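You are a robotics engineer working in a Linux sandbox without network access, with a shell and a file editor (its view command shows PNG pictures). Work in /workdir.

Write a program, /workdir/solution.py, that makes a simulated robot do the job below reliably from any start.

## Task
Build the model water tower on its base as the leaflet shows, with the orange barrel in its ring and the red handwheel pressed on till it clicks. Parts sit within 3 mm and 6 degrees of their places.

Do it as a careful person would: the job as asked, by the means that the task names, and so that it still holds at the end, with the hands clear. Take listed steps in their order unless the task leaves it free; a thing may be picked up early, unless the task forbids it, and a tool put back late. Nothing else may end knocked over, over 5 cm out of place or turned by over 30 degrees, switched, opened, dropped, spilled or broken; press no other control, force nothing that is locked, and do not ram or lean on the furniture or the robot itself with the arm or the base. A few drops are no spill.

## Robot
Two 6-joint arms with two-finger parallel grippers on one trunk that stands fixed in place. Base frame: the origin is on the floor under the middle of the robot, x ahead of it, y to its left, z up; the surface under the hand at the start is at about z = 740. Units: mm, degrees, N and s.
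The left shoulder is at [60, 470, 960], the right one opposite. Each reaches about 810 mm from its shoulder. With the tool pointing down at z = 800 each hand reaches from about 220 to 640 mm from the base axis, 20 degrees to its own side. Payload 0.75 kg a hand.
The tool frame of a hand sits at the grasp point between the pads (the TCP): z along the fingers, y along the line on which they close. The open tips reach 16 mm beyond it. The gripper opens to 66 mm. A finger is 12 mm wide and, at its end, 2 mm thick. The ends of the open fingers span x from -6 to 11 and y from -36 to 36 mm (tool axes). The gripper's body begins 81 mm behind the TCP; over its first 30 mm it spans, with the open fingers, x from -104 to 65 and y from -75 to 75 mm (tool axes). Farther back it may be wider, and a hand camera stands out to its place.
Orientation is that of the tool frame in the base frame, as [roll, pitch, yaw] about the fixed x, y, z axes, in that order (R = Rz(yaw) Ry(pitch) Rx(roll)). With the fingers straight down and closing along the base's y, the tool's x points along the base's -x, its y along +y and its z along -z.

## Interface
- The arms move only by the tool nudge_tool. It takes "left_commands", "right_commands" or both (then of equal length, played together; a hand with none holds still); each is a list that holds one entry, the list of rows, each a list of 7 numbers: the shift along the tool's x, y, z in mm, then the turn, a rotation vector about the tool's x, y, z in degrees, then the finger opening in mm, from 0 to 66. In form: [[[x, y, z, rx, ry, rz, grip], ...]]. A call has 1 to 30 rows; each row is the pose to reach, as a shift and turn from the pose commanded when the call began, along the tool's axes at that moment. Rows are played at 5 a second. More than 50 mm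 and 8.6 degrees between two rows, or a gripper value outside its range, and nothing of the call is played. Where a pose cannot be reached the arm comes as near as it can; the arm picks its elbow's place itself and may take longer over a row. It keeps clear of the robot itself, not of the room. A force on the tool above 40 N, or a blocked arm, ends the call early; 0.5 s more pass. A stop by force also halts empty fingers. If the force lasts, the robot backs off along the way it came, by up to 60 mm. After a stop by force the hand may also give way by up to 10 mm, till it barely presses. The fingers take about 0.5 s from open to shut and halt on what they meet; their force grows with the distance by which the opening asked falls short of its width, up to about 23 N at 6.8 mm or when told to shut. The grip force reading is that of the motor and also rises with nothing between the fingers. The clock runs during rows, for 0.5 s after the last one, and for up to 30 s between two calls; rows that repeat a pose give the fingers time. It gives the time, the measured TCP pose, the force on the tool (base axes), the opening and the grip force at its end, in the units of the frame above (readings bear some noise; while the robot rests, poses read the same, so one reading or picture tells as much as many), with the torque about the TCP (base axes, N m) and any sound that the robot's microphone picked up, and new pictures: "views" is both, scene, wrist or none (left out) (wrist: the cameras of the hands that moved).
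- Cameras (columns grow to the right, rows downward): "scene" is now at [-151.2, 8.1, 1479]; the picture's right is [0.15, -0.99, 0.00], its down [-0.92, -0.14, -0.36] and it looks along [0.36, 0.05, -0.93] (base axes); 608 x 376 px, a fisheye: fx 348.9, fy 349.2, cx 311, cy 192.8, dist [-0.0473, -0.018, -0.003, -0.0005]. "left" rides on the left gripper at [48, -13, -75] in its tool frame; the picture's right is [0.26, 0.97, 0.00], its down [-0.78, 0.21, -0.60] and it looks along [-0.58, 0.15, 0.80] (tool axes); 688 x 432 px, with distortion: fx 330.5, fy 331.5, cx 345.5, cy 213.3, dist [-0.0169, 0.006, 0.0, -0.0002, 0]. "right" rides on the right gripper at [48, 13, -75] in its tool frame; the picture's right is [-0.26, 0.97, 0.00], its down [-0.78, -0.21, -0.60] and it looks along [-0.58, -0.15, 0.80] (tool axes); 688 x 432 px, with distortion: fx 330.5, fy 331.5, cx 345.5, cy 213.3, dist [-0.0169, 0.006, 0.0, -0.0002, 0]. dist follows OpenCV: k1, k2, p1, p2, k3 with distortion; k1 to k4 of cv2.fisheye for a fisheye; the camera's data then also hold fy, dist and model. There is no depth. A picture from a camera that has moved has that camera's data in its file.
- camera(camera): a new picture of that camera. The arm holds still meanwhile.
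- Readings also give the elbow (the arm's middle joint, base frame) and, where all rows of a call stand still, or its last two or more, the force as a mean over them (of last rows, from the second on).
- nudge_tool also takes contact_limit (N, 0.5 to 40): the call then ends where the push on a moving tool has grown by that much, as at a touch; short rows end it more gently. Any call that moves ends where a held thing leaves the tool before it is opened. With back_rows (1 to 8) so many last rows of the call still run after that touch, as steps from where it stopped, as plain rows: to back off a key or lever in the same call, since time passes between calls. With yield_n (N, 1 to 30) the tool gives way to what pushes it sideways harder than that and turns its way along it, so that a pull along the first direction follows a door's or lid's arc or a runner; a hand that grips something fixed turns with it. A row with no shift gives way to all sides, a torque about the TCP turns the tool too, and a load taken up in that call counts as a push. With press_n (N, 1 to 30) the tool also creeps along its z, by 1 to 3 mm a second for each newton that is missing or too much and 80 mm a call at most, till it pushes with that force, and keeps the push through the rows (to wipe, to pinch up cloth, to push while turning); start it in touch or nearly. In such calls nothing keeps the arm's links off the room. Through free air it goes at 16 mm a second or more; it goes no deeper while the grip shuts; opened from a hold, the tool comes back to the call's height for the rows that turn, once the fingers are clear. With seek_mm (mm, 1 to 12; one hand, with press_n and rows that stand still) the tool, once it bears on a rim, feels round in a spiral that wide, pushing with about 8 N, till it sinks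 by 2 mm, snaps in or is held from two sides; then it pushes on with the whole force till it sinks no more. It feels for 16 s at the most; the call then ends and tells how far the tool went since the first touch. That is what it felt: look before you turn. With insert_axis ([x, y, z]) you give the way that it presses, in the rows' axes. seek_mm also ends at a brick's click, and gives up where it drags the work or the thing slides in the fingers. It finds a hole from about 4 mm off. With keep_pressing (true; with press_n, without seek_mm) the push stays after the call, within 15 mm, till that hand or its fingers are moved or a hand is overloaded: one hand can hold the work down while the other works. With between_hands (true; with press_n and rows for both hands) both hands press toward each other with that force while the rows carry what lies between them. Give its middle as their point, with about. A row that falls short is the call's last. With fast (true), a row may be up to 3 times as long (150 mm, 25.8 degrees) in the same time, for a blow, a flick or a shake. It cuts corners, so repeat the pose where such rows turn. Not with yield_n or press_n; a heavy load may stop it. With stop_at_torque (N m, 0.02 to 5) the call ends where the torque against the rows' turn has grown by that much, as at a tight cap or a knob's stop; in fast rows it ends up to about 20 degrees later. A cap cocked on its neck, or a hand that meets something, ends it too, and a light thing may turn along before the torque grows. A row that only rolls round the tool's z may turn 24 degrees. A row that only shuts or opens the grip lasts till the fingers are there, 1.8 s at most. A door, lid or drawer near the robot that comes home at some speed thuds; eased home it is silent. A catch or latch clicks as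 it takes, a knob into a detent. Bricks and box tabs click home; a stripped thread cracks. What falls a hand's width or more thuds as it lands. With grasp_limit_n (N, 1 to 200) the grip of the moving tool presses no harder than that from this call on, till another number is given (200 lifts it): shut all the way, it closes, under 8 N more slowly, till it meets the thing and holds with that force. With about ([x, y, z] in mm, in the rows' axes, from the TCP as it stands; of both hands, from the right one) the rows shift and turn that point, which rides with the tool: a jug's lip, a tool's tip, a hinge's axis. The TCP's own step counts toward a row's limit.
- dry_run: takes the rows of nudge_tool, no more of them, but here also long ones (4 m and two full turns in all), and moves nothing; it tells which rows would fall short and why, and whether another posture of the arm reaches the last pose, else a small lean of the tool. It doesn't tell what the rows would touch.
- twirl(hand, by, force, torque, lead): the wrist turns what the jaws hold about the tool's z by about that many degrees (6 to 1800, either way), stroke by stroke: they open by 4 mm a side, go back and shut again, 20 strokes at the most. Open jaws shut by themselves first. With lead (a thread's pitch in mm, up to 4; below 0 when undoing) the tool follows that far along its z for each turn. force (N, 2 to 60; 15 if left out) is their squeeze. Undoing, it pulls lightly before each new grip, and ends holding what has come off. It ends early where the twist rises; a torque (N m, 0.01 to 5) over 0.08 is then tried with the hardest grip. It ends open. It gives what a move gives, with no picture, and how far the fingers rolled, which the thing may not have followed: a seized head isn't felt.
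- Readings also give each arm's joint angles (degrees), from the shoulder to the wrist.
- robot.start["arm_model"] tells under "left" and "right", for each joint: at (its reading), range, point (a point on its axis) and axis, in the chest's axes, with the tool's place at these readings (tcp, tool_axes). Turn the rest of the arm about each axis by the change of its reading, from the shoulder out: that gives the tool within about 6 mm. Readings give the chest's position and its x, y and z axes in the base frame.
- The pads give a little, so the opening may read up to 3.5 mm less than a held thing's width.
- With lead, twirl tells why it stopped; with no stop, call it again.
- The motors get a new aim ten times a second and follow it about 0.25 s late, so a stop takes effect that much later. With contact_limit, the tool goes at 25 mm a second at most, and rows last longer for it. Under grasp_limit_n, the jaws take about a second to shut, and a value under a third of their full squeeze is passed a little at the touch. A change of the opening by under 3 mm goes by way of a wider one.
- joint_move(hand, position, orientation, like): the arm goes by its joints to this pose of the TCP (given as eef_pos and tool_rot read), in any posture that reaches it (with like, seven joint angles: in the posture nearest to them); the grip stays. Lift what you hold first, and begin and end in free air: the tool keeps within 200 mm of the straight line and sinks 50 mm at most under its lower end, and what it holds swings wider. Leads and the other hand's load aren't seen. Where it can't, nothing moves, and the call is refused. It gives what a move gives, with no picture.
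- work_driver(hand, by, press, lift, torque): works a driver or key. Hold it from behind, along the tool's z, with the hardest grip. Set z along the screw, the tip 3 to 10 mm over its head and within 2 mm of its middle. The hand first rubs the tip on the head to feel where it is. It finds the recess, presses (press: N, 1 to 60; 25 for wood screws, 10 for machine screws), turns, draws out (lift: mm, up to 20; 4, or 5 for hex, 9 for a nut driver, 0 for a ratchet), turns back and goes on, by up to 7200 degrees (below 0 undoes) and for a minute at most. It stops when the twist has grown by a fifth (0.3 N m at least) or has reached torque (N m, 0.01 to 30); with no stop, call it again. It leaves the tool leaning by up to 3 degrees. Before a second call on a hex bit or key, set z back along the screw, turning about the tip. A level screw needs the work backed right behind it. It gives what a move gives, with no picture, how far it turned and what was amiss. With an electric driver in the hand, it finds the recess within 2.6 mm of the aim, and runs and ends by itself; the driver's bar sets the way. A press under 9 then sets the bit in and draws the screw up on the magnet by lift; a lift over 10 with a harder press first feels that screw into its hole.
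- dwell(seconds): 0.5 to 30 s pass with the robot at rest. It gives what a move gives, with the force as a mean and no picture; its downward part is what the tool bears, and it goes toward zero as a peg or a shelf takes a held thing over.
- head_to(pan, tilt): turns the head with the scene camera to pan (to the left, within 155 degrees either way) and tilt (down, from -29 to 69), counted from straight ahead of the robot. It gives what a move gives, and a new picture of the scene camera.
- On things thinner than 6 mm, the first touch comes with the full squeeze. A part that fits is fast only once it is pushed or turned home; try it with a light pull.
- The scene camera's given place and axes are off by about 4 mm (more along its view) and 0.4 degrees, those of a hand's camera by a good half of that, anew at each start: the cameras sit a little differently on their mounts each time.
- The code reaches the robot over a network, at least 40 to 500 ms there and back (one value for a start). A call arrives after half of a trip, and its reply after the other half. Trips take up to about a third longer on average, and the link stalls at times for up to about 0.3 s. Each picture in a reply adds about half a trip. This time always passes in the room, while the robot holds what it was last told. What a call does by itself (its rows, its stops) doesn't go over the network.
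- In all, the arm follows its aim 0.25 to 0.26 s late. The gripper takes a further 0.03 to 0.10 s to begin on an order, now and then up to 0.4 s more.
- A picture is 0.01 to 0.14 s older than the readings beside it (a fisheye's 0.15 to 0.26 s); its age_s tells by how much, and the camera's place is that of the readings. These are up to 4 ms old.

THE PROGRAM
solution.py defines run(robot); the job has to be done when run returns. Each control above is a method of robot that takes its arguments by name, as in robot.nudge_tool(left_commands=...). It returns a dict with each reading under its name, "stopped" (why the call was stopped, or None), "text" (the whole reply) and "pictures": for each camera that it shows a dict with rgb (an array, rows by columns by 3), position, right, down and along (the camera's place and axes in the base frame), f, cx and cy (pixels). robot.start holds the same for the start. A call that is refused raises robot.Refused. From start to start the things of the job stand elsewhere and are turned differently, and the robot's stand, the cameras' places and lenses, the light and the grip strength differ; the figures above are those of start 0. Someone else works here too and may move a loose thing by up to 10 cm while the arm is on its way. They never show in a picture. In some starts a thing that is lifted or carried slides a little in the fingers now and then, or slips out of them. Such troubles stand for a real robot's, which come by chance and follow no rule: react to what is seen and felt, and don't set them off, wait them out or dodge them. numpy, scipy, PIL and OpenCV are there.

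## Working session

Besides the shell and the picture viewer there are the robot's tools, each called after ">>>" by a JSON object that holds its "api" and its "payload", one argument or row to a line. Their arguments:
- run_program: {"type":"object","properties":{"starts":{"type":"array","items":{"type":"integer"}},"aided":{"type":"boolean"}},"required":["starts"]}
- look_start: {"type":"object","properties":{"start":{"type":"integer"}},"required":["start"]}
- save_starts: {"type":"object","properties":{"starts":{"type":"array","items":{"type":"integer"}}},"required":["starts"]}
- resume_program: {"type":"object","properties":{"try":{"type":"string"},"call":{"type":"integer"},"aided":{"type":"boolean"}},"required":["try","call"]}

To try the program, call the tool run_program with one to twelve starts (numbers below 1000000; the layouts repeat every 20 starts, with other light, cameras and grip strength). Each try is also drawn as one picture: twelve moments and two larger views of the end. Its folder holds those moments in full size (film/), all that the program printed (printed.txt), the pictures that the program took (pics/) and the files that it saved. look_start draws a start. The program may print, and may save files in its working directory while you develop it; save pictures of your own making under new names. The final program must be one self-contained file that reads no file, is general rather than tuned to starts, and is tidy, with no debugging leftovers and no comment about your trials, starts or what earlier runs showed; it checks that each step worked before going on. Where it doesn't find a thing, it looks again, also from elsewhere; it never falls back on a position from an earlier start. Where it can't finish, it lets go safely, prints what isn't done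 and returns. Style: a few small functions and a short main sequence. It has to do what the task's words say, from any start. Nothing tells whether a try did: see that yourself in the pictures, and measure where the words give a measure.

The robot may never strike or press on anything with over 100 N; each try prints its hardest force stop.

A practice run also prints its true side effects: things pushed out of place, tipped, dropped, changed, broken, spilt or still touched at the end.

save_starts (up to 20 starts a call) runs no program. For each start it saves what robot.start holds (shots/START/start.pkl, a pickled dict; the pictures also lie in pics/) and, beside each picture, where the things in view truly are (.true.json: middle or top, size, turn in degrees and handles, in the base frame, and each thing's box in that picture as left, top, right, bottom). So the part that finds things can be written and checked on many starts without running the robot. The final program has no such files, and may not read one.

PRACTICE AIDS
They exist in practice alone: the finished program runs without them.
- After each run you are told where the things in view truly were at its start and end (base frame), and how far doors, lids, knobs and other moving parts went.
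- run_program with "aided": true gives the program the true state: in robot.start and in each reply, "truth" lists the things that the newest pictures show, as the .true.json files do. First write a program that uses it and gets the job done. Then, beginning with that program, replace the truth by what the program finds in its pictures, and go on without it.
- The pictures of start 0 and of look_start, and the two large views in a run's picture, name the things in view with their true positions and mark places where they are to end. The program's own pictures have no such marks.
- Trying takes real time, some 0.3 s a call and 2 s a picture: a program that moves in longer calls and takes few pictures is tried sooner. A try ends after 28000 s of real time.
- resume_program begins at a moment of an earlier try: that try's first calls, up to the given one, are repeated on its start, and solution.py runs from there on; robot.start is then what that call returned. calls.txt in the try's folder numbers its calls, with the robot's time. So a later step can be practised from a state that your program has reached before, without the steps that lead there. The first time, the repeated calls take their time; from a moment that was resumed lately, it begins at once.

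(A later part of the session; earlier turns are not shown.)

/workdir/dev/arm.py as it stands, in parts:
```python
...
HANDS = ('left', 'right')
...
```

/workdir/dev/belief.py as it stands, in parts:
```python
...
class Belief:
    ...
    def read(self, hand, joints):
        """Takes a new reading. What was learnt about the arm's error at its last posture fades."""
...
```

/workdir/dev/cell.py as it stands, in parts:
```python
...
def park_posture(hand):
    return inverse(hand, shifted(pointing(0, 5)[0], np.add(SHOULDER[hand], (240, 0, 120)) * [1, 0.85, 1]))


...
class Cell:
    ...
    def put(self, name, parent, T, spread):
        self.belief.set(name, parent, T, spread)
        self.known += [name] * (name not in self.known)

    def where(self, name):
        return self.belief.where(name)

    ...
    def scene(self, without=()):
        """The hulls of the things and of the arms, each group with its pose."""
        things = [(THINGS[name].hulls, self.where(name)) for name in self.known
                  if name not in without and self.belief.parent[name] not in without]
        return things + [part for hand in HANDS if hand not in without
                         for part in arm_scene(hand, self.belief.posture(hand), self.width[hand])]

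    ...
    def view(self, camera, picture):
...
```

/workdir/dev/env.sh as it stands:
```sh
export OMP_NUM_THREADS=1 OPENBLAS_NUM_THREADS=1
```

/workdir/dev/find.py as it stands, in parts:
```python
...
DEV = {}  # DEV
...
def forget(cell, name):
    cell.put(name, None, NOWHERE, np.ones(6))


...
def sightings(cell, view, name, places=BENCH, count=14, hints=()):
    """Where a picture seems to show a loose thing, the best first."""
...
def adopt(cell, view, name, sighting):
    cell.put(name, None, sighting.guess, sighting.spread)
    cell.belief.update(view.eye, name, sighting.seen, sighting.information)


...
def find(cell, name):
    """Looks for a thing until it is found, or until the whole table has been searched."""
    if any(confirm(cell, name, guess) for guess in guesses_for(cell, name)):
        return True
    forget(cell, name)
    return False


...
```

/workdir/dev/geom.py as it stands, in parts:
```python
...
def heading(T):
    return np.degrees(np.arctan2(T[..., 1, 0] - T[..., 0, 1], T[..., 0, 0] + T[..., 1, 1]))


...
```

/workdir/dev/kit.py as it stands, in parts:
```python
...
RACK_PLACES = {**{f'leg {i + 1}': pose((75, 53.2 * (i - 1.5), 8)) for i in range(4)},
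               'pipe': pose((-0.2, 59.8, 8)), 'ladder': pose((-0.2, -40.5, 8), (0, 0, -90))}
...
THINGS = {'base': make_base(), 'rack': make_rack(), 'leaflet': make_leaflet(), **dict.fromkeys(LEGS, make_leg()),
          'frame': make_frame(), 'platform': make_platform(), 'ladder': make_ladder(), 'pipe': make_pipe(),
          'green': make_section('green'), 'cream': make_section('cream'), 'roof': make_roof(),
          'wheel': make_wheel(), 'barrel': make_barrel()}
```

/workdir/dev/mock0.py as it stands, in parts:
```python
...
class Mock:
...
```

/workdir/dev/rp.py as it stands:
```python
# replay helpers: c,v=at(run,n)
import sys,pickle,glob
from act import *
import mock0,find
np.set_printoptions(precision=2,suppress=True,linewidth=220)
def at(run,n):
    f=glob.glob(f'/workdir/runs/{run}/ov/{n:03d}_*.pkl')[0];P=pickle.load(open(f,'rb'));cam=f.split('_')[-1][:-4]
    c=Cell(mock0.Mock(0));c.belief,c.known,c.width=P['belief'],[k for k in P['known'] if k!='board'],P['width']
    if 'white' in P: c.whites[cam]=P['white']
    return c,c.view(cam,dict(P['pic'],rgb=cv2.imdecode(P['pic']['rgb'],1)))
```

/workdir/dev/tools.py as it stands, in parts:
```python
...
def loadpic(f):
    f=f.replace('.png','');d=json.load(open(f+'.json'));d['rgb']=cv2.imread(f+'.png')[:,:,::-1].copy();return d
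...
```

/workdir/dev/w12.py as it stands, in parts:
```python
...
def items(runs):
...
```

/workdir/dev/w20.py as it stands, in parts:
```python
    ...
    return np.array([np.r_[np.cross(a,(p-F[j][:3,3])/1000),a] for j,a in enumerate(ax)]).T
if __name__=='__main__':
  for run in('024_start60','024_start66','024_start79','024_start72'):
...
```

```bash
cd /workdir; cp solution.py dev/solution_v2.py; ls runs/028_start204 runs/028_start204/film; ls runs/028_start204/pics | head -8; ls runs/028_start204/pics | wc -l; awk '{printf "%s:%s:%s ", $1, int($2), substr($4,1,3)}' runs/028_start204/calls.txt | cut -c1-2200; cat runs/028_start204/pics/$(ls runs/028_start204/pics | grep json | sed -n 10p) | tr -d ' \n' | cut -c1-700
```

```text
runs/028_start204:
calls.txt
film
film.png
pics
printed.txt
solution.py

runs/028_start204/film:
00_0s.png
01_81s.png
02_254s.png
03_402s.png
04_608s.png
05_716s.png
06_933s.png
07_1181s.png
08_1284s.png
09_1350s.png
10_1462s.png
11_1567s.png
000_left.json
000_left.png
000_right.json
000_right.png
000_scene.json
000_scene.png
006_scene.json
006_scene.png
406
1:1:joi 2:2:joi 3:5:nud 4:8:nud 5:9:hea 6:20:nud 7:20:cam 8:26:nud 9:32:nud 10:32:cam 11:36:nud 12:36:cam 13:40:nud 14:40:cam 15:45:nud 16:45:cam 17:50:nud 18:54:nud 19:54:cam 20:61:nud 21:62:cam 22:66:nud 23:67:cam 24:70:nud 25:71:cam 26:75:nud 27:79:nud 28:80:hea 29:87:nud 30:87:cam 31:90:nud 32:90:cam 33:97:nud 34:97:cam 35:104:nud 36:104:cam 37:112:nud 38:112:cam 39:119:nud 40:120:cam 41:127:nud 42:127:cam 43:134:nud 44:134:cam 45:142:nud 46:143:cam 47:147:nud 48:147:cam 49:153:nud 50:153:cam 51:160:nud 52:161:cam 53:168:nud 54:168:cam 55:175:nud 56:175:cam 57:181:nud 58:182:cam 59:188:nud 60:188:cam 61:194:nud 62:195:cam 63:201:nud 64:201:cam 65:207:nud 66:207:cam 67:213:nud 68:217:nud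 69:218:hea 70:224:nud 71:224:cam 72:232:nud 73:232:cam 74:243:nud 75:243:cam 76:254:nud 77:255:hea 78:260:nud 79:260:cam 80:267:nud 81:267:cam 82:274:nud 83:275:hea 84:281:nud 85:281:cam 86:288:nud 87:289:cam 88:297:nud 89:298:hea 90:302:nud 91:302:cam 92:308:nud 93:308:cam 94:314:nud 95:315:hea 96:320:nud 97:321:cam 98:328:nud 99:328:cam 100:337:nud 101:338:hea 102:343:nud 103:343:cam 104:350:nud 105:350:cam 106:357:nud 107:358:hea 108:364:nud 109:364:cam 110:369:nud 111:369:cam 112:375:nud 113:375:cam 114:381:nud 115:381:cam 116:387:nud 117:388:cam 118:391:nud 119:391:cam 120:396:nud 121:396:cam 122:401:nud 123:401:cam 124:409:nud 125:410:cam 126:416:nud 127:416:cam 128:422:nud 129:423:cam 130:429:nud 131:429:cam 132:433:nud 133:433:cam 134:438:nud 135:444:nud 136:446:hea 137:457:hea 138:464:nud 139:464:cam 140:473:nud 141:473:cam 142:482:nud 143:482:cam 144:487:nud 145:487:cam 146:493:nud 147:493:cam 148:499:nud 149:499:cam 150:504:nud 151:505:cam 152:511:nud 153:511:cam 154:518:nud 155:523:nud 156:524:hea 157:538:nud 158:538:cam 159:541:nud 160:541:cam 161:547:nud 162:548:cam 163:555:nud 164:556:cam 165:562:nud 166:562:cam 167:570:nud 168:571:hea 169:578:nud 170:578:cam 171:586:nud 172:586:cam 173:594:nud 174:594:cam 175:603:nud 176:606:nud 177:608:hea 178:620:hea 179:633:nud 180:633:cam 181:641:nud 182:641:cam 183:646:nud 184:646:cam 185:650:nud 186:650:cam 187:656:nud 188:657:hea 189:663:nud 190:664:cam 191:668:nud 192:668:cam 193:673:nud 194:674:cam 195:679:nud 196:680
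{"position":[400.4,-27.4,963.7],"right":[0.7121,0.5754,0.4022],"down":[0.4297,-0.8104,0.3984],"along":[0.5551,-0.1108,-0.8243],"f":330.5,"cx":345.5,"cy":213.3,"fy":331.5,"dist":[-0.0169,0.006,0.0,-0.0002,0],"model":"radial","age_s":0.094}
```

View /workdir/runs/028_start204/film.png

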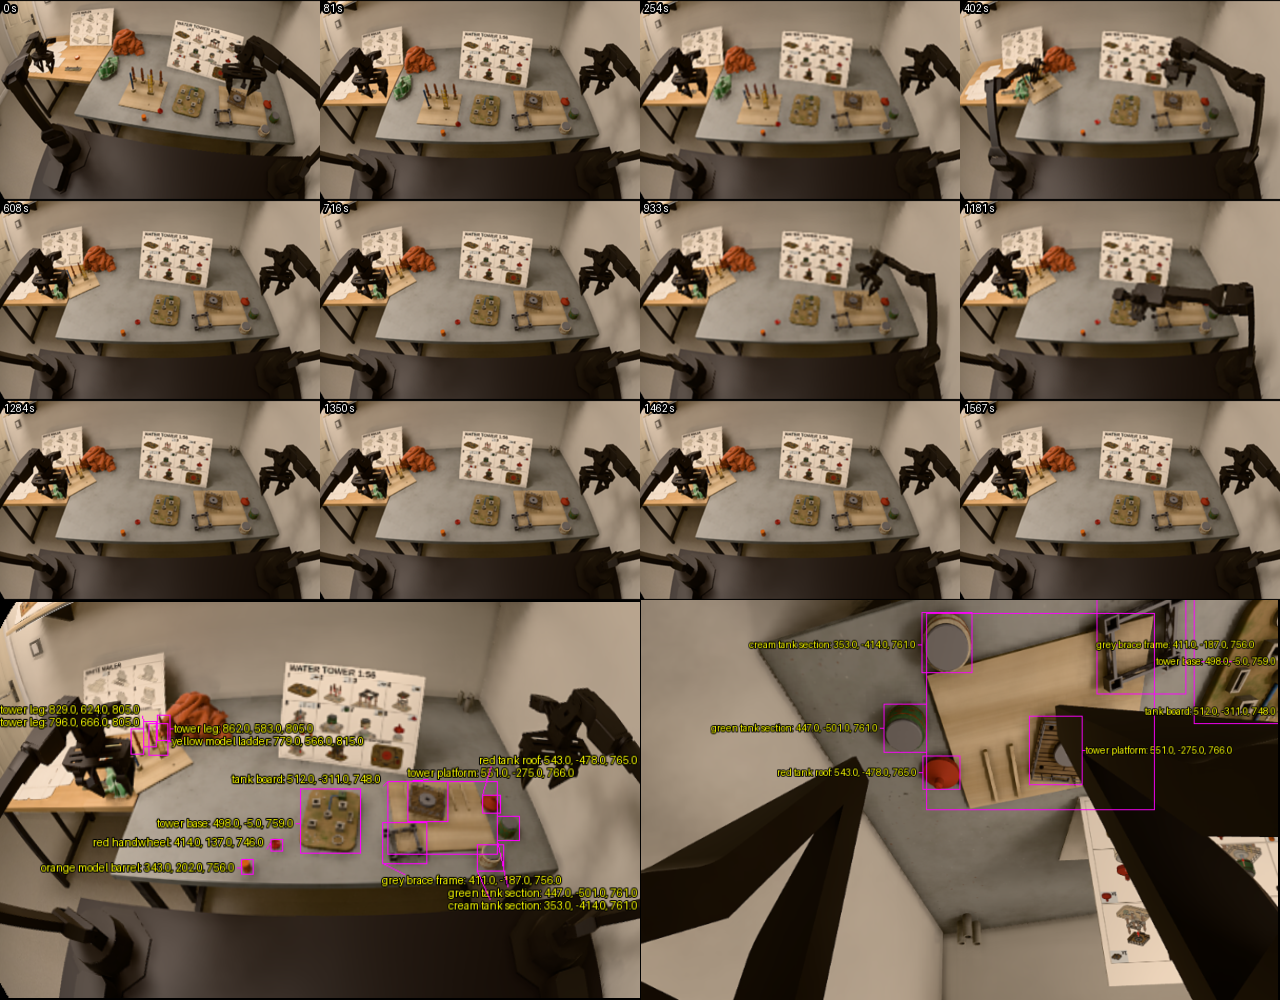

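```bash
cd /workdir/dev; . ./env.sh; cat vis.py; cat mock0.py | head -20; grep -n "def loadpic" -A6 tools.py
```

```text
from geom import *


# ---------------------------------------------------------------- pictures

BORDER = 72
BLUR = (0.3, 0.2)
# The logarithms of red / green, blue / green and brightness, against the table's:
# a paint's pale end, its deep end, and its scatter in hue and in brightness.
PAINTS = {'table': ((0, 0, 0.1), (0.02, -0.04, -0.25), 0.035, 0.15),
          'wood': ((0.11, -0.16, 0.15), (0.2, -0.45, -0.3), 0.04, 0.2),
          'paper': ((0.02, 0, 0.35), (0.06, -0.1, 0.1), 0.05, 0.15),
          'ground': ((0.1, -0.27, -0.25), (0.2, -0.65, -0.65), 0.07, 0.2),
          'stone': ((0.04, -0.06, -0.1), (0.2, -0.55, -1.3), 0.05, 0.3),
          'steel': ((0.02, 0.04, -0.25), (0.1, -0.12, -1.3), 0.06, 0.25),
          'deck': ((0.17, -0.25, -0.6), (0.29, -0.6, -0.95), 0.06, 0.3),
          'cream': ((0.08, -0.14, 0), (0.25, -0.5, -0.7), 0.06, 0.25),
          'green': ((-0.1, -0.4, -0.75), (-0.5, -1.1, -1.4), 0.16, 0.3),
          'blue': ((-0.05, 0.03, -0.6), (-0.7, 0.5, -1.2), 0.12, 0.35),
          'yellow': ((0.17, -0.55, -0.2), (0.33, -2.3, -0.6), 0.12, 0.3),
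          'rust': ((0.35, -0.35, -0.7), (0.75, -1.6, -1.3), 0.14, 0.3),
          'orange': ((0.5, -0.7, -0.35), (0.8, -2.0, -0.7), 0.16, 0.3),
          'brick': ((0.85, -0.45, -0.7), (1.3, -0.9, -0.8), 0.2, 0.3),
          'red': ((0.6, -0.1, -0.45), (1.8, -0.5, -1.1), 0.18, 0.4),
          'dark': ((0.2, -0.3, -0.9), (0.3, -0.4, -2.5), 0.3, 0.4)}
RIVALS = {'green': {'cream'}, 'cream': {'green'}, 'red': {'orange'}, 'orange': {'brick'}}


class View:
    """One picture with its lens and its colour gradients."""

    def __init__(self, picture, eye=None):
        self.rgb, self.eye = picture['rgb'], eye
        self.focal = np.array([picture['f'], picture['fy']])
        self.centre = np.array([picture['cx'], picture['cy']])
        self.dist, self.fisheye = picture['dist'], picture['model'] == 'fisheye'
        self.size = np.array(self.rgb.shape[1::-1])
        self.smooth = cv2.GaussianBlur(self.rgb.astype(np.float32), (0, 0), 0.7)
        tones = cv2.transform(self.smooth, np.float32([[0.33, 0.34, 0.33], [0.7, -0.7, 0], [0.35, 0.35, -0.7]]))
        tones[..., 1:] = cv2.GaussianBlur(tones[..., 1:], (0, 0), 0.7)
        level = cv2.GaussianBlur(tones[..., 0], (0, 0), 7)[..., None] + 15
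        self.slopes = [cv2.Sobel(tones, cv2.CV_32F, dx, 1 - dx, scale=1 / 8) / level for dx in (1, 0)]
        self.floor = max(0.018, 2.2 * np.median(norm(self.slopes[0][::4, ::4], axis=2)))
        logs = np.log(self.smooth + 4)
        self.colours = np.dstack([logs[..., 0] - logs[..., 1], logs[..., 2] - logs[..., 1], np.log(tones[..., 0] + 4)])
        self.white, self.maps = np.float32([0.03, -0.07, 5.0]), {}

    def project(self, points):
        x, y, z = np.moveaxis(points, -1, 0)
        z = np.maximum(z, 1.0)
        x, y, k = x / z, y / z, self.dist
        rr = x * x + y * y
        if self.fisheye:
            r = np.sqrt(rr) + 1e-9
            a = np.arctan(r)
            gain = a * (1 + k[0] * a ** 2 + k[1] * a ** 4 + k[2] * a ** 6 + k[3] * a ** 8) / r
            flat = x * gain, y * gain
        else:
            rr = np.minimum(rr, 3)
            gain = 1 + k[0] * rr + k[1] * rr ** 2 + k[4] * rr ** 3
            flat = (x * gain + 2 * k[2] * x * y + k[3] * (rr + 2 * x * x),
                    y * gain + 2 * k[3] * x * y + k[2] * (rr + 2 * y * y))
        return np.stack(flat, -1) * self.focal + self.centre

    def inside(self, pixels, border=4):
        return ((pixels > border) & (pixels < self.size - 1 - border)).all(-1)

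    def balance(self, points):
        """Takes the commonest greyish colour at these points (camera frame) for the table's."""
        pixels = self.project(points)
        x, y = pixels[self.inside(pixels)].astype(int).T
        colours = self.colours[y, x][self.colours[y, x, 2] > 4.1]
        for width in (0.15, 0.1, 0.06):
            alike = norm((colours - self.white)[:, :2], axis=1) < width
            if alike.sum() > 60:
                self.white = np.median(colours[alike], 0)

    def likeness(self, paint):
        pale, deep, hue, brightness = PAINTS[paint]
        scale = np.float32([hue, hue, brightness])
        away, span = (self.colours - self.white - np.float32(pale)) / scale, np.float32(np.subtract(deep, pale)) / scale
        away -= np.clip(away @ span / (span @ span), 0, 1)[..., None] * span
        return np.exp(-0.5 * np.einsum('...i,...i', away, away))

    def shows(self, paint):
        """How surely each pixel shows a paint rather than table, wood or a rival paint, 0 to 1."""
        if paint not in self.maps:
            rivals = sum(map(self.likeness, {paint, 'table', 'wood', *RIVALS.get(paint, ())}))
            sure = cv2.morphologyEx(self.likeness(paint) / (rivals + 0.1), cv2.MORPH_CLOSE, np.ones((5, 5)))
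            self.maps[paint] = np.pad(sure, BORDER)
        return self.maps[paint]

    def strength(self, slope_x, slope_y, nx, ny):
        """How clear an edge with the normal (nx, ny) is, 0 to 1, with its raw and its signed contrast."""
        across = slope_x * nx + slope_y * ny
        power = (across ** 2).sum(-1)
        stray = ((slope_y * nx - slope_x * ny) ** 2).sum(-1)
        return power / (power + 4 * stray + self.floor ** 2), np.sqrt(power), across[..., 0]

    def edges(self, direction):
        """Edge strength for one of eight directions, on the ridges of the contrast only."""
        if direction not in self.maps:
            nx, ny = np.float32(turn(2, 22.5 * direction)[:2, 0])
            clear, contrast, _ = self.strength(*self.slopes, nx, ny)
            ahead, behind = (cv2.warpAffine(contrast, np.float32([[1, 0, s * nx], [0, 1, s * ny]]), tuple(self.size))
                             for s in (1, -1))
            ridge = clear * ((contrast >= ahead) & (contrast >= behind))
            self.maps[direction] = np.pad(cv2.GaussianBlur(ridge, (0, 0), 1.5), BORDER)
        return self.maps[direction]

    def swept(self, maps, pixels, reach):
        """The mean of the maps, each at its pixel, for shifts by every second pixel within the reach."""
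        dx, dy = reach
        at = np.clip(pixels.round().astype(int) + BORDER, reach, self.size - 1 + 2 * BORDER - reach)
        total = np.zeros((dy + 1, dx + 1), np.float32)
        for image, (x, y) in zip(maps, at):
            total += image[y - dy:y + dy + 1:2, x - dx:x + dx + 1:2]
        return total / max(len(at), 1)

    def edge_score(self, pixels, normal, reach):
        directions = np.round(np.arctan2(normal[:, 1], normal[:, 0]) / np.pi * 8).astype(int) % 8
        return self.swept(map(self.edges, directions), pixels, reach)

    def painted(self, shape, index, T, reach=(0, 0)):
        """How well patches of a shape at T show their paints."""
        return self.swept(map(self.shows, shape.paints[index]), self.project(apply(T, shape.patches[index])), reach)

    def paint_score(self, shape, index, T, reach=(0, 0)):
        """The same, where the shape's main paint must show and must end at its outline."""
        corners = self.project(apply(T, shape.corners))
        rays = spins(16)[:, :2, 0]
        rim = corners[(corners @ rays.T).argmax(0)]
        halo = rim + rays * (3 + 0.08 * np.ptp(rim, axis=0).min())
        main = shape.solids[0].paint
        return (np.sqrt(self.painted(shape, index, T, reach) * self.painted(shape, index[shape.paints[index] == main], T, reach))
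                * (1 - self.swept(repeat(self.shows(main)), halo, reach)))


def lookup(image, pixels):
    return cv2.remap(image, pixels.astype(np.float32), None, cv2.INTER_LINEAR, borderMode=cv2.BORDER_REPLICATE)


def unscreened(points, screens):
    """Which points (camera frame) have none of the screens before them."""
    seen = np.ones(len(points), bool)
    for hulls, place, margin in screens:
        back = inv(place)
        local = apply(back, points)
        for hull in hulls:
            seen[seen] = ~hull.hides(back[:3, 3], local[seen], margin)
    return seen


def facing_edges(shape, T):
    """Indices of the edge points of a shape at T (camera frame) that face the camera."""
    faces = (np.einsum('nkj,nj->nk', shape.normals, inv(T)[:3, 3] - shape.points) > 0).sum(1)
    return np.flatnonzero(np.select([shape.kind == SMOOTH, shape.kind == GROOVE], [faces == 1, faces == 2], faces > 0))


def visible(view, shape, T, screens, limit=450):
    """Those of them that the view should show."""
    eye, index = inv(T)[:3, 3], facing_edges(shape, T)
    index = thinned(index[view.inside(view.project(apply(T, shape.points[index])))], 3 * limit)
    for i, hull in enumerate(shape.hulls):
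        index = index[(shape.owner[index] == i) | ~hull.hides(eye, shape.points[index], -0.25)]
    return thinned(index[unscreened(apply(T, shape.points[index]), screens)], limit)


def visible_patches(view, shape, T, screens):
    points = apply(T, shape.patches + 0.3 * shape.facing)
    facing = (shape.facing @ T[:3, :3].T * unit(points)).sum(1) < -0.25
    index = np.flatnonzero(facing & view.inside(view.project(points)))
    return index[unscreened(points[index], [(shape.hulls, T, 0), *screens])]


def outline(view, shape, index, T):
    """Pixels and normals of edge points, how they move, and which side should be brighter.

    They move with the pose, and as blur makes the thing look fatter, all over or toward one end."""
    local = shape.points[index]
    points = apply(T, local)
    pixels = view.project(points)
    motion = np.stack([view.project(points + 0.1 * axis) - pixels for axis in T[:3, :3].T], -1) * 10
    normal = unit(np.einsum('nij,nj->ni', motion, shape.along[index]))[:, ::-1] * [1, -1]
    shift = np.einsum('ni,nij->nj', normal, motion)
    faces = shape.normals[index]
    facing = np.einsum('nkj,nj->nk', faces, unit(inv(T)[:3, 3] - local))
    swap = faces[:, 0, 2] > faces[:, 1, 2]
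    upper, lower = np.where(swap[:, None, None], faces, faces[:, ::-1]).transpose(1, 0, 2)
    onto_upper = upper * (upper * lower).sum(1, keepdims=True) - lower
    known = (upper[:, 2] - lower[:, 2] > 0.25) & ((facing.min(1) > 0.1) & (shape.kind[index] == RIDGE)
                                                  | (shape.kind[index] == MOUTH))
    brighter = np.sign((shift * onto_upper).sum(1)) * known
    outward = np.sign((shift * faces.sum(1)).sum(1)) * (facing.prod(1) < 0)
    height = (local[:, 2] - local[:, 2].mean()) / (local[:, 2].std() + 5)
    return pixels, normal, np.c_[shift, np.radians(np.cross(local, shift)), outward, outward * height], brighter


def edge_peaks(view, pixels, normal, brighter, reach):
    """Offsets along the normals of the picture's edges, and how clear each is."""
    offsets = np.arange(-reach - 1, reach + 2.0)
    at = pixels[:, None] + offsets[:, None] * normal[:, None]
    clear, contrast, signed = view.strength(*(lookup(s, at) for s in view.slopes),
                                            normal[:, 0, None, None], normal[:, 1, None, None])
    before, here, after = contrast[:, :-2], contrast[:, 1:-1], contrast[:, 2:]
    peak = (here > before) & (here >= after)
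    fine = np.where(peak, (after - before) / (4 * here - 2 * before - 2 * after + 1e-9), 0)
    clear = np.where(signed * brighter[:, None] < 0, 0.15 * clear, clear)
    return offsets[1:-1] + fine, clear[:, 1:-1] * peak


def refine(view, shape, index, prior, stiffness, T, widths=(2.5, 1.6, 1.1, 0.8)):
    """Pulls the edges of a shape onto the picture's. Gives the pose, its information and the match."""
    weight, stiffness = shape.weight[index], block_diag(stiffness, np.diag(1 / np.square(BLUR)))
    worth = min(1.0, 40 / weight.sum()) / 0.4 ** 2
    for width in widths:
        pixels, normal, jacobian, brighter = outline(view, shape, index, T)
        offsets, clear = edge_peaks(view, pixels, normal, brighter, int(2.5 * width + 1))
        away, step = np.r_[twist(inv(prior) @ T), 0, 0], np.zeros(8)
        for _ in range(3):
            pull = clear * np.exp(-0.5 * ((offsets - (jacobian @ step)[:, None]) / width) ** 2)
            match = pull.max(1)
            pull = pull ** 2 * (weight / ((pull ** 2).sum(1) + 0.08))[:, None] * worth / max(1, width) ** 2
            information = jacobian.T @ (jacobian * pull.sum(1)[:, None])
            step = np.linalg.solve(information + stiffness, jacobian.T @ (pull * offsets).sum(1) - stiffness @ away)
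        T = T @ moved(step[:6])
    blurred = information[:6, 6:] @ inv((information + stiffness)[6:, 6:]) @ information[6:, :6]
    return T, information[:6, :6] - blurred, match @ weight / weight.sum()


def guesses(view, shape, index, T, spread):
    """Poses within the spread round T that put the outline on many edges, each with its score."""
    index = thinned(index, 160)
    local, root = shape.points[index], np.linalg.cholesky(spread)
    pixels = view.project(apply(T, local))
    motion = np.stack([view.project(apply(T @ moved(0.05 * step), local)) - pixels for step in root.T], -1) * 20
    shift = motion.mean(0)
    cloud = shift @ shift.T + 1e-3 * np.eye(2)
    reach = 2 * np.minimum(1.6 * np.sqrt(np.diag(cloud)), 35).round().astype(int)
    grid = np.stack(np.meshgrid(*(np.arange(-r, r + 1, 2) for r in reach)), -1)
    unlikely = np.einsum('...i,ij,...j', grid, inv(cloud), grid)
    others = np.linalg.svd(shift)[2][2:].T
    _, sizes, modes = np.linalg.svd((motion @ others).reshape(-1, 4) / np.sqrt(len(index)), full_matrices=False)
    warps = np.array(list(product(*(np.arange(-n, n + 1) * 3 / size for size in sizes for n in [min(int(0.8 * size + 0.3), 4)]))))
    warps = warps[np.argsort(norm(warps, axis=1))[:60]]
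    if len(warps) == 1 and reach.max() < 3:
        return []
    found = []
    for warp in warps:
        step = others @ modes.T @ warp
        pixels, normal, _, _ = outline(view, shape, index, T @ moved(root @ step))
        score = view.edge_score(pixels, normal, reach) * np.exp(-0.015 * (unlikely + warp @ warp)).astype(np.float32)
        tops = score == cv2.dilate(score, np.ones((3, 3)))
        found += [(value, T @ moved(root @ (step + shift.T @ inv(cloud) @ at)))
                  for value, at in sorted(zip(score[tops], grid[tops]), key=lambda top: -top[0])[:3]]
    return found


def fit(view, shape, prior, spread, screens=(), starts=(np.eye(4),), count=5):
    """The best pose of a shape near a prior one (camera frame): pose, information, match, points used."""
    stiffness, trials, found = inv(spread), [], []
    for start in starts:
        index = visible(view, shape, prior @ start, screens)
        if len(index) >= 20:
            trials += [(score, T, index) for score, T in [(1, prior @ start)] + guesses(view, shape, index, prior @ start, spread)]
    for _, T, index in sorted(trials, key=lambda trial: -trial[0])[:count + len(starts)]:
        T, _, match = refine(view, shape, index, prior, stiffness, T, (2.5, 1.6, 1.1))
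        away = twist(inv(prior) @ T)
        found.append((match - 0.003 * away @ stiffness @ away, T))
    if found:
        T = max(found, key=lambda f: f[0])[1]
        index = visible(view, shape, T, screens)
        if len(index) >= 20:
            return *refine(view, shape, index, prior, stiffness, T, (2.0, 1.3, 0.9, 0.8)), len(index)
    return prior, np.zeros((6, 6)), 0.0, 0
import sys,pickle,json,copy
sys.path.insert(0,'/workdir/dev')
from arm import *
class Refused(Exception): pass
class Mock:
    Refused=Refused
    def __init__(s,n):
        s.start=pickle.load(open(f'/workdir/shots/{n}/start.pkl','rb'));s.truth=json.load(open(f'/workdir/shots/{n}/pics/000_scene.true.json'))['things'];s.start['truth']=s.truth
        s.pics=dict(s.start['pictures']);s.t=0;s.calls=0;s.npics=0;s.g={h:66 for h in HANDS}
        s.cmd={h:pose(s.start[h+'_eef_pos'],Rotation.from_euler('xyz',s.start[h+'_tool_rot'],True).as_rotvec(True)) for h in HANDS}
        s.q={h:inverse(h,s.cmd[h]) for h in HANDS}
    def to(s,h,T):
        s.cmd[h]=T;q=inverse(h,T);assert np.isfinite(q).all();m,w=friction_band(h,q);s.q[h]=np.clip(s.q[h],q+m-w,q+m+w)
    def reply(s,cams=()):
        s.calls+=1;s.npics+=len(cams);r=dict(time_s=s.t,stopped=None,text='',truth=s.truth,pictures={c:s.pics[c] for c in cams})
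        for h in HANDS:
            T=forward(h,s.q[h]);r[h+'_eef_pos']=T[:3,3].round(1).tolist();r[h+'_tool_rot']=Rotation.from_matrix(T[:3,:3]).as_euler('xyz',True).round(1).tolist();r[h+'_gripper_width']=s.g[h];r[h+'_contact_force']=[0,0,0]
        return r
    def joint_move(s,hand,position,orientation,**k): s.to(hand,pose(position,Rotation.from_euler('xyz',orientation,True).as_rotvec(True)));s.t+=1;return s.reply()
    def nudge_tool(s,views=None,**k):
6:def loadpic(f):
7-    f=f.replace('.png','');d=json.load(open(f+'.json'));d['rgb']=cv2.imread(f+'.png')[:,:,::-1].copy();return d
8-def draw(view,items,zoom=3,box=None,size=None,flip=True,screens=(),gain=1.0):
9-    pts=[]
10-    for shape,T in items:
11-        i=visible(view,shape,T,screens,3000)
12-        if len(i): pts.append(view.project(apply(T,shape.points[i])))
```

```bash
cd /workdir/dev; . ./env.sh; cat > w30.py <<'E'
from rp import *
from tools import loadpic
import find,time
def fresh(run):
    c=Cell(mock0.Mock(0))
    for h in HANDS: c.belief.read(h,park_posture(h))
    for n in THINGS: forget(c,n)
    for n,p in RACK_PLACES.items(): c.put(n,'rack',p,[1,1,.1,2,2,2])
    return c
if __name__=='__main__':
  for run in sys.argv[1:]:
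    c=fresh(run);f=sorted(glob.glob(f'/workdir/runs/{run}/pics/*scene.png'))[1];v=c.view('scene',loadpic(f));print(run,f[-13:],v.white,v.floor)
    for n in('leaflet','rack','base'):
        S=sightings(c,v,n);print(n,[(round(s.score,2),np.round(find.DEV[s.score][:3],2).tolist(),(c.where(v.eye)@s.seen)[:3,3].round().tolist(),round(heading(c.where(v.eye)@s.seen))) for s in S[:3]])
        if S: adopt(c,v,n,S[0])
E
python w30.py 028_start204 028_start201 028_start205 028_start217; ls ../runs/028_start204/pics/*.png | sed -n '11,34p' | xargs -n1 basename | xargs; python - <<'E'
import cv2,glob,numpy as np
F=sorted(glob.glob('/workdir/runs/028_start204/pics/*.png'))[10:26]
ims=[cv2.putText(cv2.resize(cv2.imread(f) if 'scene' in f else cv2.imread(f)[::-1,::-1],(344,216)),f[-13:-4],(2,14),0,.5,(0,255,255),1) for f in F]
cv2.imwrite('v/a.png',np.vstack([np.hstack(ims[i:i+4]) for i in range(0,16,4)]))
E
```

```text
028_start204 006_scene.png [ 0.08 -0.11  4.76] 0.018
leaflet [(np.float64(0.39), [0.74, 0.52, 1.0], [821.0, -70.0, 747.0], -102), (np.float64(0.36), [0.7, 0.52, 1.0], [823.0, -69.0, 745.0], -101), (np.float64(0.19), [0.45, 0.49, 0.86], [830.0, -75.0, 734.0], 78)]
rack [(np.float64(0.35), [0.44, 0.8, 1.0], [507.0, 245.0, 740.0], -4), (np.float64(0.35), [0.43, 0.8, 1.0], [507.0, 245.0, 740.0], -4), (np.float64(0.13), [0.21, 0.64, 1.0], [511.0, 231.0, 742.0], 99)]
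base [(np.float64(0.29), [0.41, 0.69, 1.0], [495.0, 2.0, 741.0], -8), (np.float64(0.28), [0.41, 0.69, 1.0], [495.0, 2.0, 741.0], -8), (np.float64(0.18), [0.31, 0.59, 1.0], [496.0, 2.0, 740.0], 172)]
028_start201 006_scene.png [-0.07 -0.14  4.86] 0.018
leaflet [(np.float64(0.03), [0.2, 0.17, 1.0], [641.0, 571.0, 737.0], 105), (np.float64(0.03), [0.16, 0.16, 1.0], [669.0, 593.0, 758.0], -177), (np.float64(0.03), [0.18, 0.14, 1.0], [734.0, 564.0, 739.0], 120)]
rack []
base [(np.float64(0.22), [0.46, 0.49, 1.0], [544.0, 42.0, 738.0], 2), (np.float64(0.22), [0.44, 0.49, 1.0], [543.0, 42.0, 739.0], 2), (np.float64(0.21), [0.44, 0.48, 1.0], [544.0, 42.0, 738.0], 2)]
028_start205 006_scene.png [ 0.03 -0.07  5.11] 0.018
leaflet [(np.float64(0.28), [0.75, 0.49, 0.78], [837.0, -34.0, 731.0], -94), (np.float64(0.28), [0.74, 0.49, 0.78], [837.0, -34.0, 731.0], -93), (np.float64(0.28), [0.74, 0.49, 0.78], [835.0, -35.0, 732.0], -95)]
rack [(np.float64(0.35), [0.45, 0.78, 1.0], [545.0, 229.0, 741.0], -6), (np.float64(0.34), [0.44, 0.78, 1.0], [545.0, 229.0, 741.0], -6), (np.float64(0.14), [0.22, 0.62, 1.0], [534.0, 210.0, 741.0], 96)]
base [(np.float64(0.25), [0.38, 0.65, 1.0], [557.0, -45.0, 740.0], 171), (np.float64(0.24), [0.38, 0.64, 1.0], [557.0, -45.0, 740.0], 171), (np.float64(0.17), [0.3, 0.56, 1.0], [555.0, -45.0, 741.0], -9)]
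028_start217 006_scene.png [-0.05 -0.04  5.04] 0.018
leaflet [(np.float64(0.29), [0.71, 0.42, 1.0], [827.0, 68.0, 740.0], -86), (np.float64(0.29), [0.71, 0.42, 1.0], [827.0, 69.0, 740.0], -85), (np.float64(0.14), [0.42, 0.42, 0.78], [839.0, 68.0, 727.0], 94)]
rack [(np.float64(0.34), [0.45, 0.75, 1.0], [510.0, 247.0, 740.0], 0), (np.float64(0.33), [0.44, 0.76, 1.0], [510.0, 247.0, 740.0], 0), (np.float64(0.16), [0.25, 0.62, 1.0], [504.0, 221.0, 739.0], 20)]
base [(np.float64(0.27), [0.41, 0.66, 1.0], [551.0, -30.0, 740.0], -178), (np.float64(0.27), [0.4, 0.67, 1.0], [551.0, -30.0, 740.0], -177), (np.float64(0.17), [0.29, 0.59, 1.0], [551.0, -30.0, 740.0], 2)]
029_right.png 031_right.png 034_left.png 038_scene.png 041_left.png 043_left.png 046_left.png 049_left.png 052_left.png 055_left.png 058_left.png 061_right.png 064_left.png 066_left.png 069_right.png 071_left.png 074_left.png 076_left.png 079_right.png 081_right.png 084_right.png 086_right.png 089_right.png 092_scene.png
```

View /workdir/dev/v/a.png

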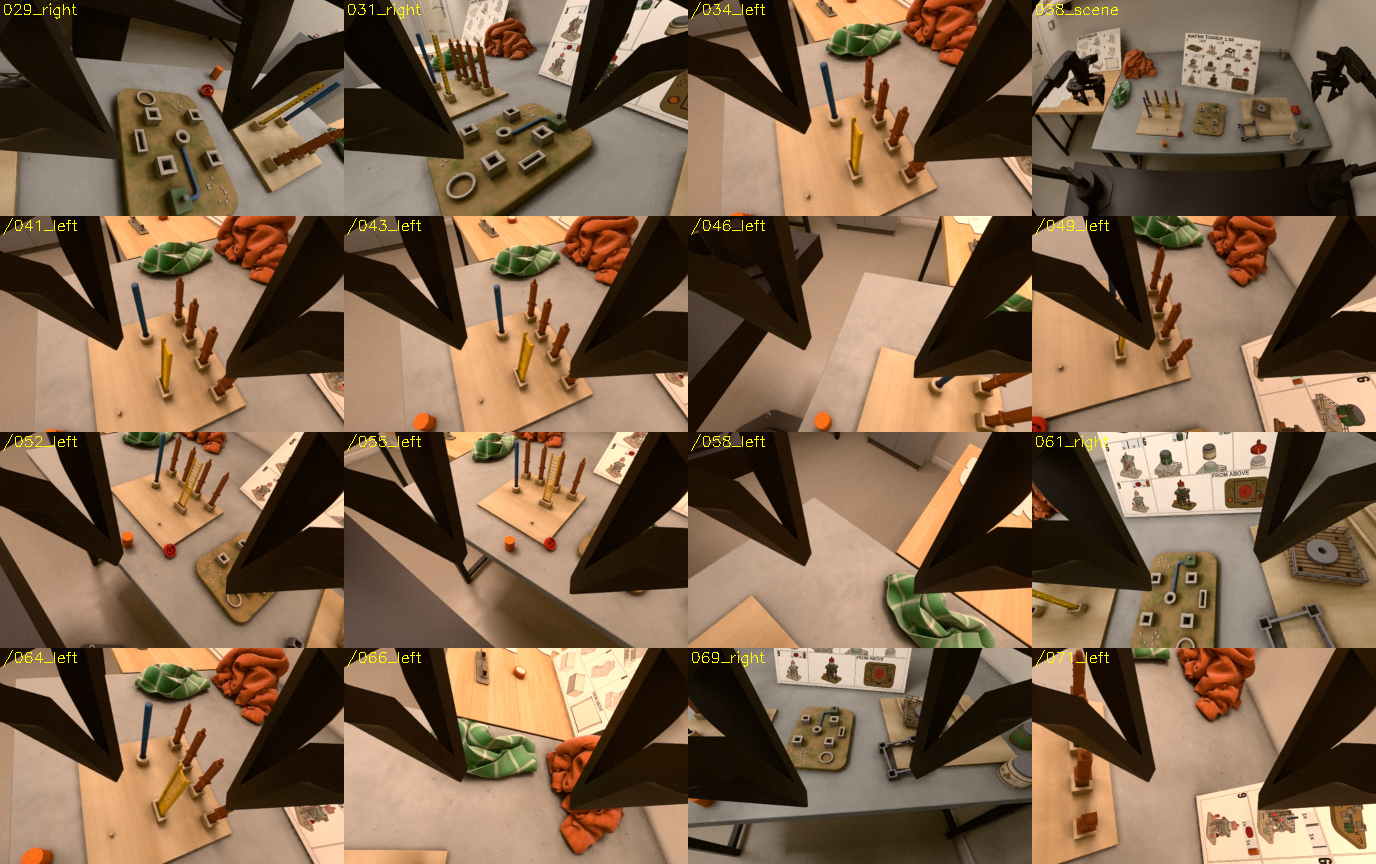

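```bash
cd /workdir; wc -l dev/*.py | tail -60; ls runs | tail -20
```

```text
    32 dev/mock0.py
    72 dev/models.py
    14 dev/mont.py
    26 dev/ov.py
    25 dev/pc1.py
    15 dev/pl1.py
    43 dev/pl2.py
   150 dev/plan.py
    18 dev/plot.py
    13 dev/ps1.py
    49 dev/ps2.py
    16 dev/ps3.py
    14 dev/refit.py
    10 dev/rp.py
    18 dev/sk.py
  1840 dev/solution_v1.py
  1943 dev/solution_v2.py
    23 dev/st.py
     6 dev/sub.py
    10 dev/t1.py
    28 dev/t2.py
     9 dev/t3.py
    12 dev/tb.py
    30 dev/tf1.py
    20 dev/tf2.py
    10 dev/tf3.py
    47 dev/tools.py
   275 dev/vis.py
    13 dev/w1.py
    13 dev/w10.py
    11 dev/w11.py
    35 dev/w12.py
    16 dev/w13.py
    25 dev/w14.py
    11 dev/w15.py
    15 dev/w16.py
    32 dev/w17.py
    19 dev/w18.py
     8 dev/w19.py
    18 dev/w2.py
    14 dev/w20.py
    14 dev/w21.py
    23 dev/w22.py
    12 dev/w23.py
    19 dev/w24.py
    10 dev/w25.py
    23 dev/w26.py
    10 dev/w27.py
    14 dev/w28.py
    11 dev/w29.py
    13 dev/w3.py
    15 dev/w30.py
    23 dev/w4.py
    14 dev/w5.py
     9 dev/w6.py
     6 dev/w7.py
     8 dev/w8.py
     6 dev/w9.py
    61 dev/x1.py
  9039 total
027_start104
027_start105
027_start106
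027_start107
027_start109
027_start110
027_start111
027_start118
028_start200
028_start201
028_start202
028_start203
028_start204
028_start205
028_start212
028_start213
028_start214
028_start215
028_start216
028_start217
```

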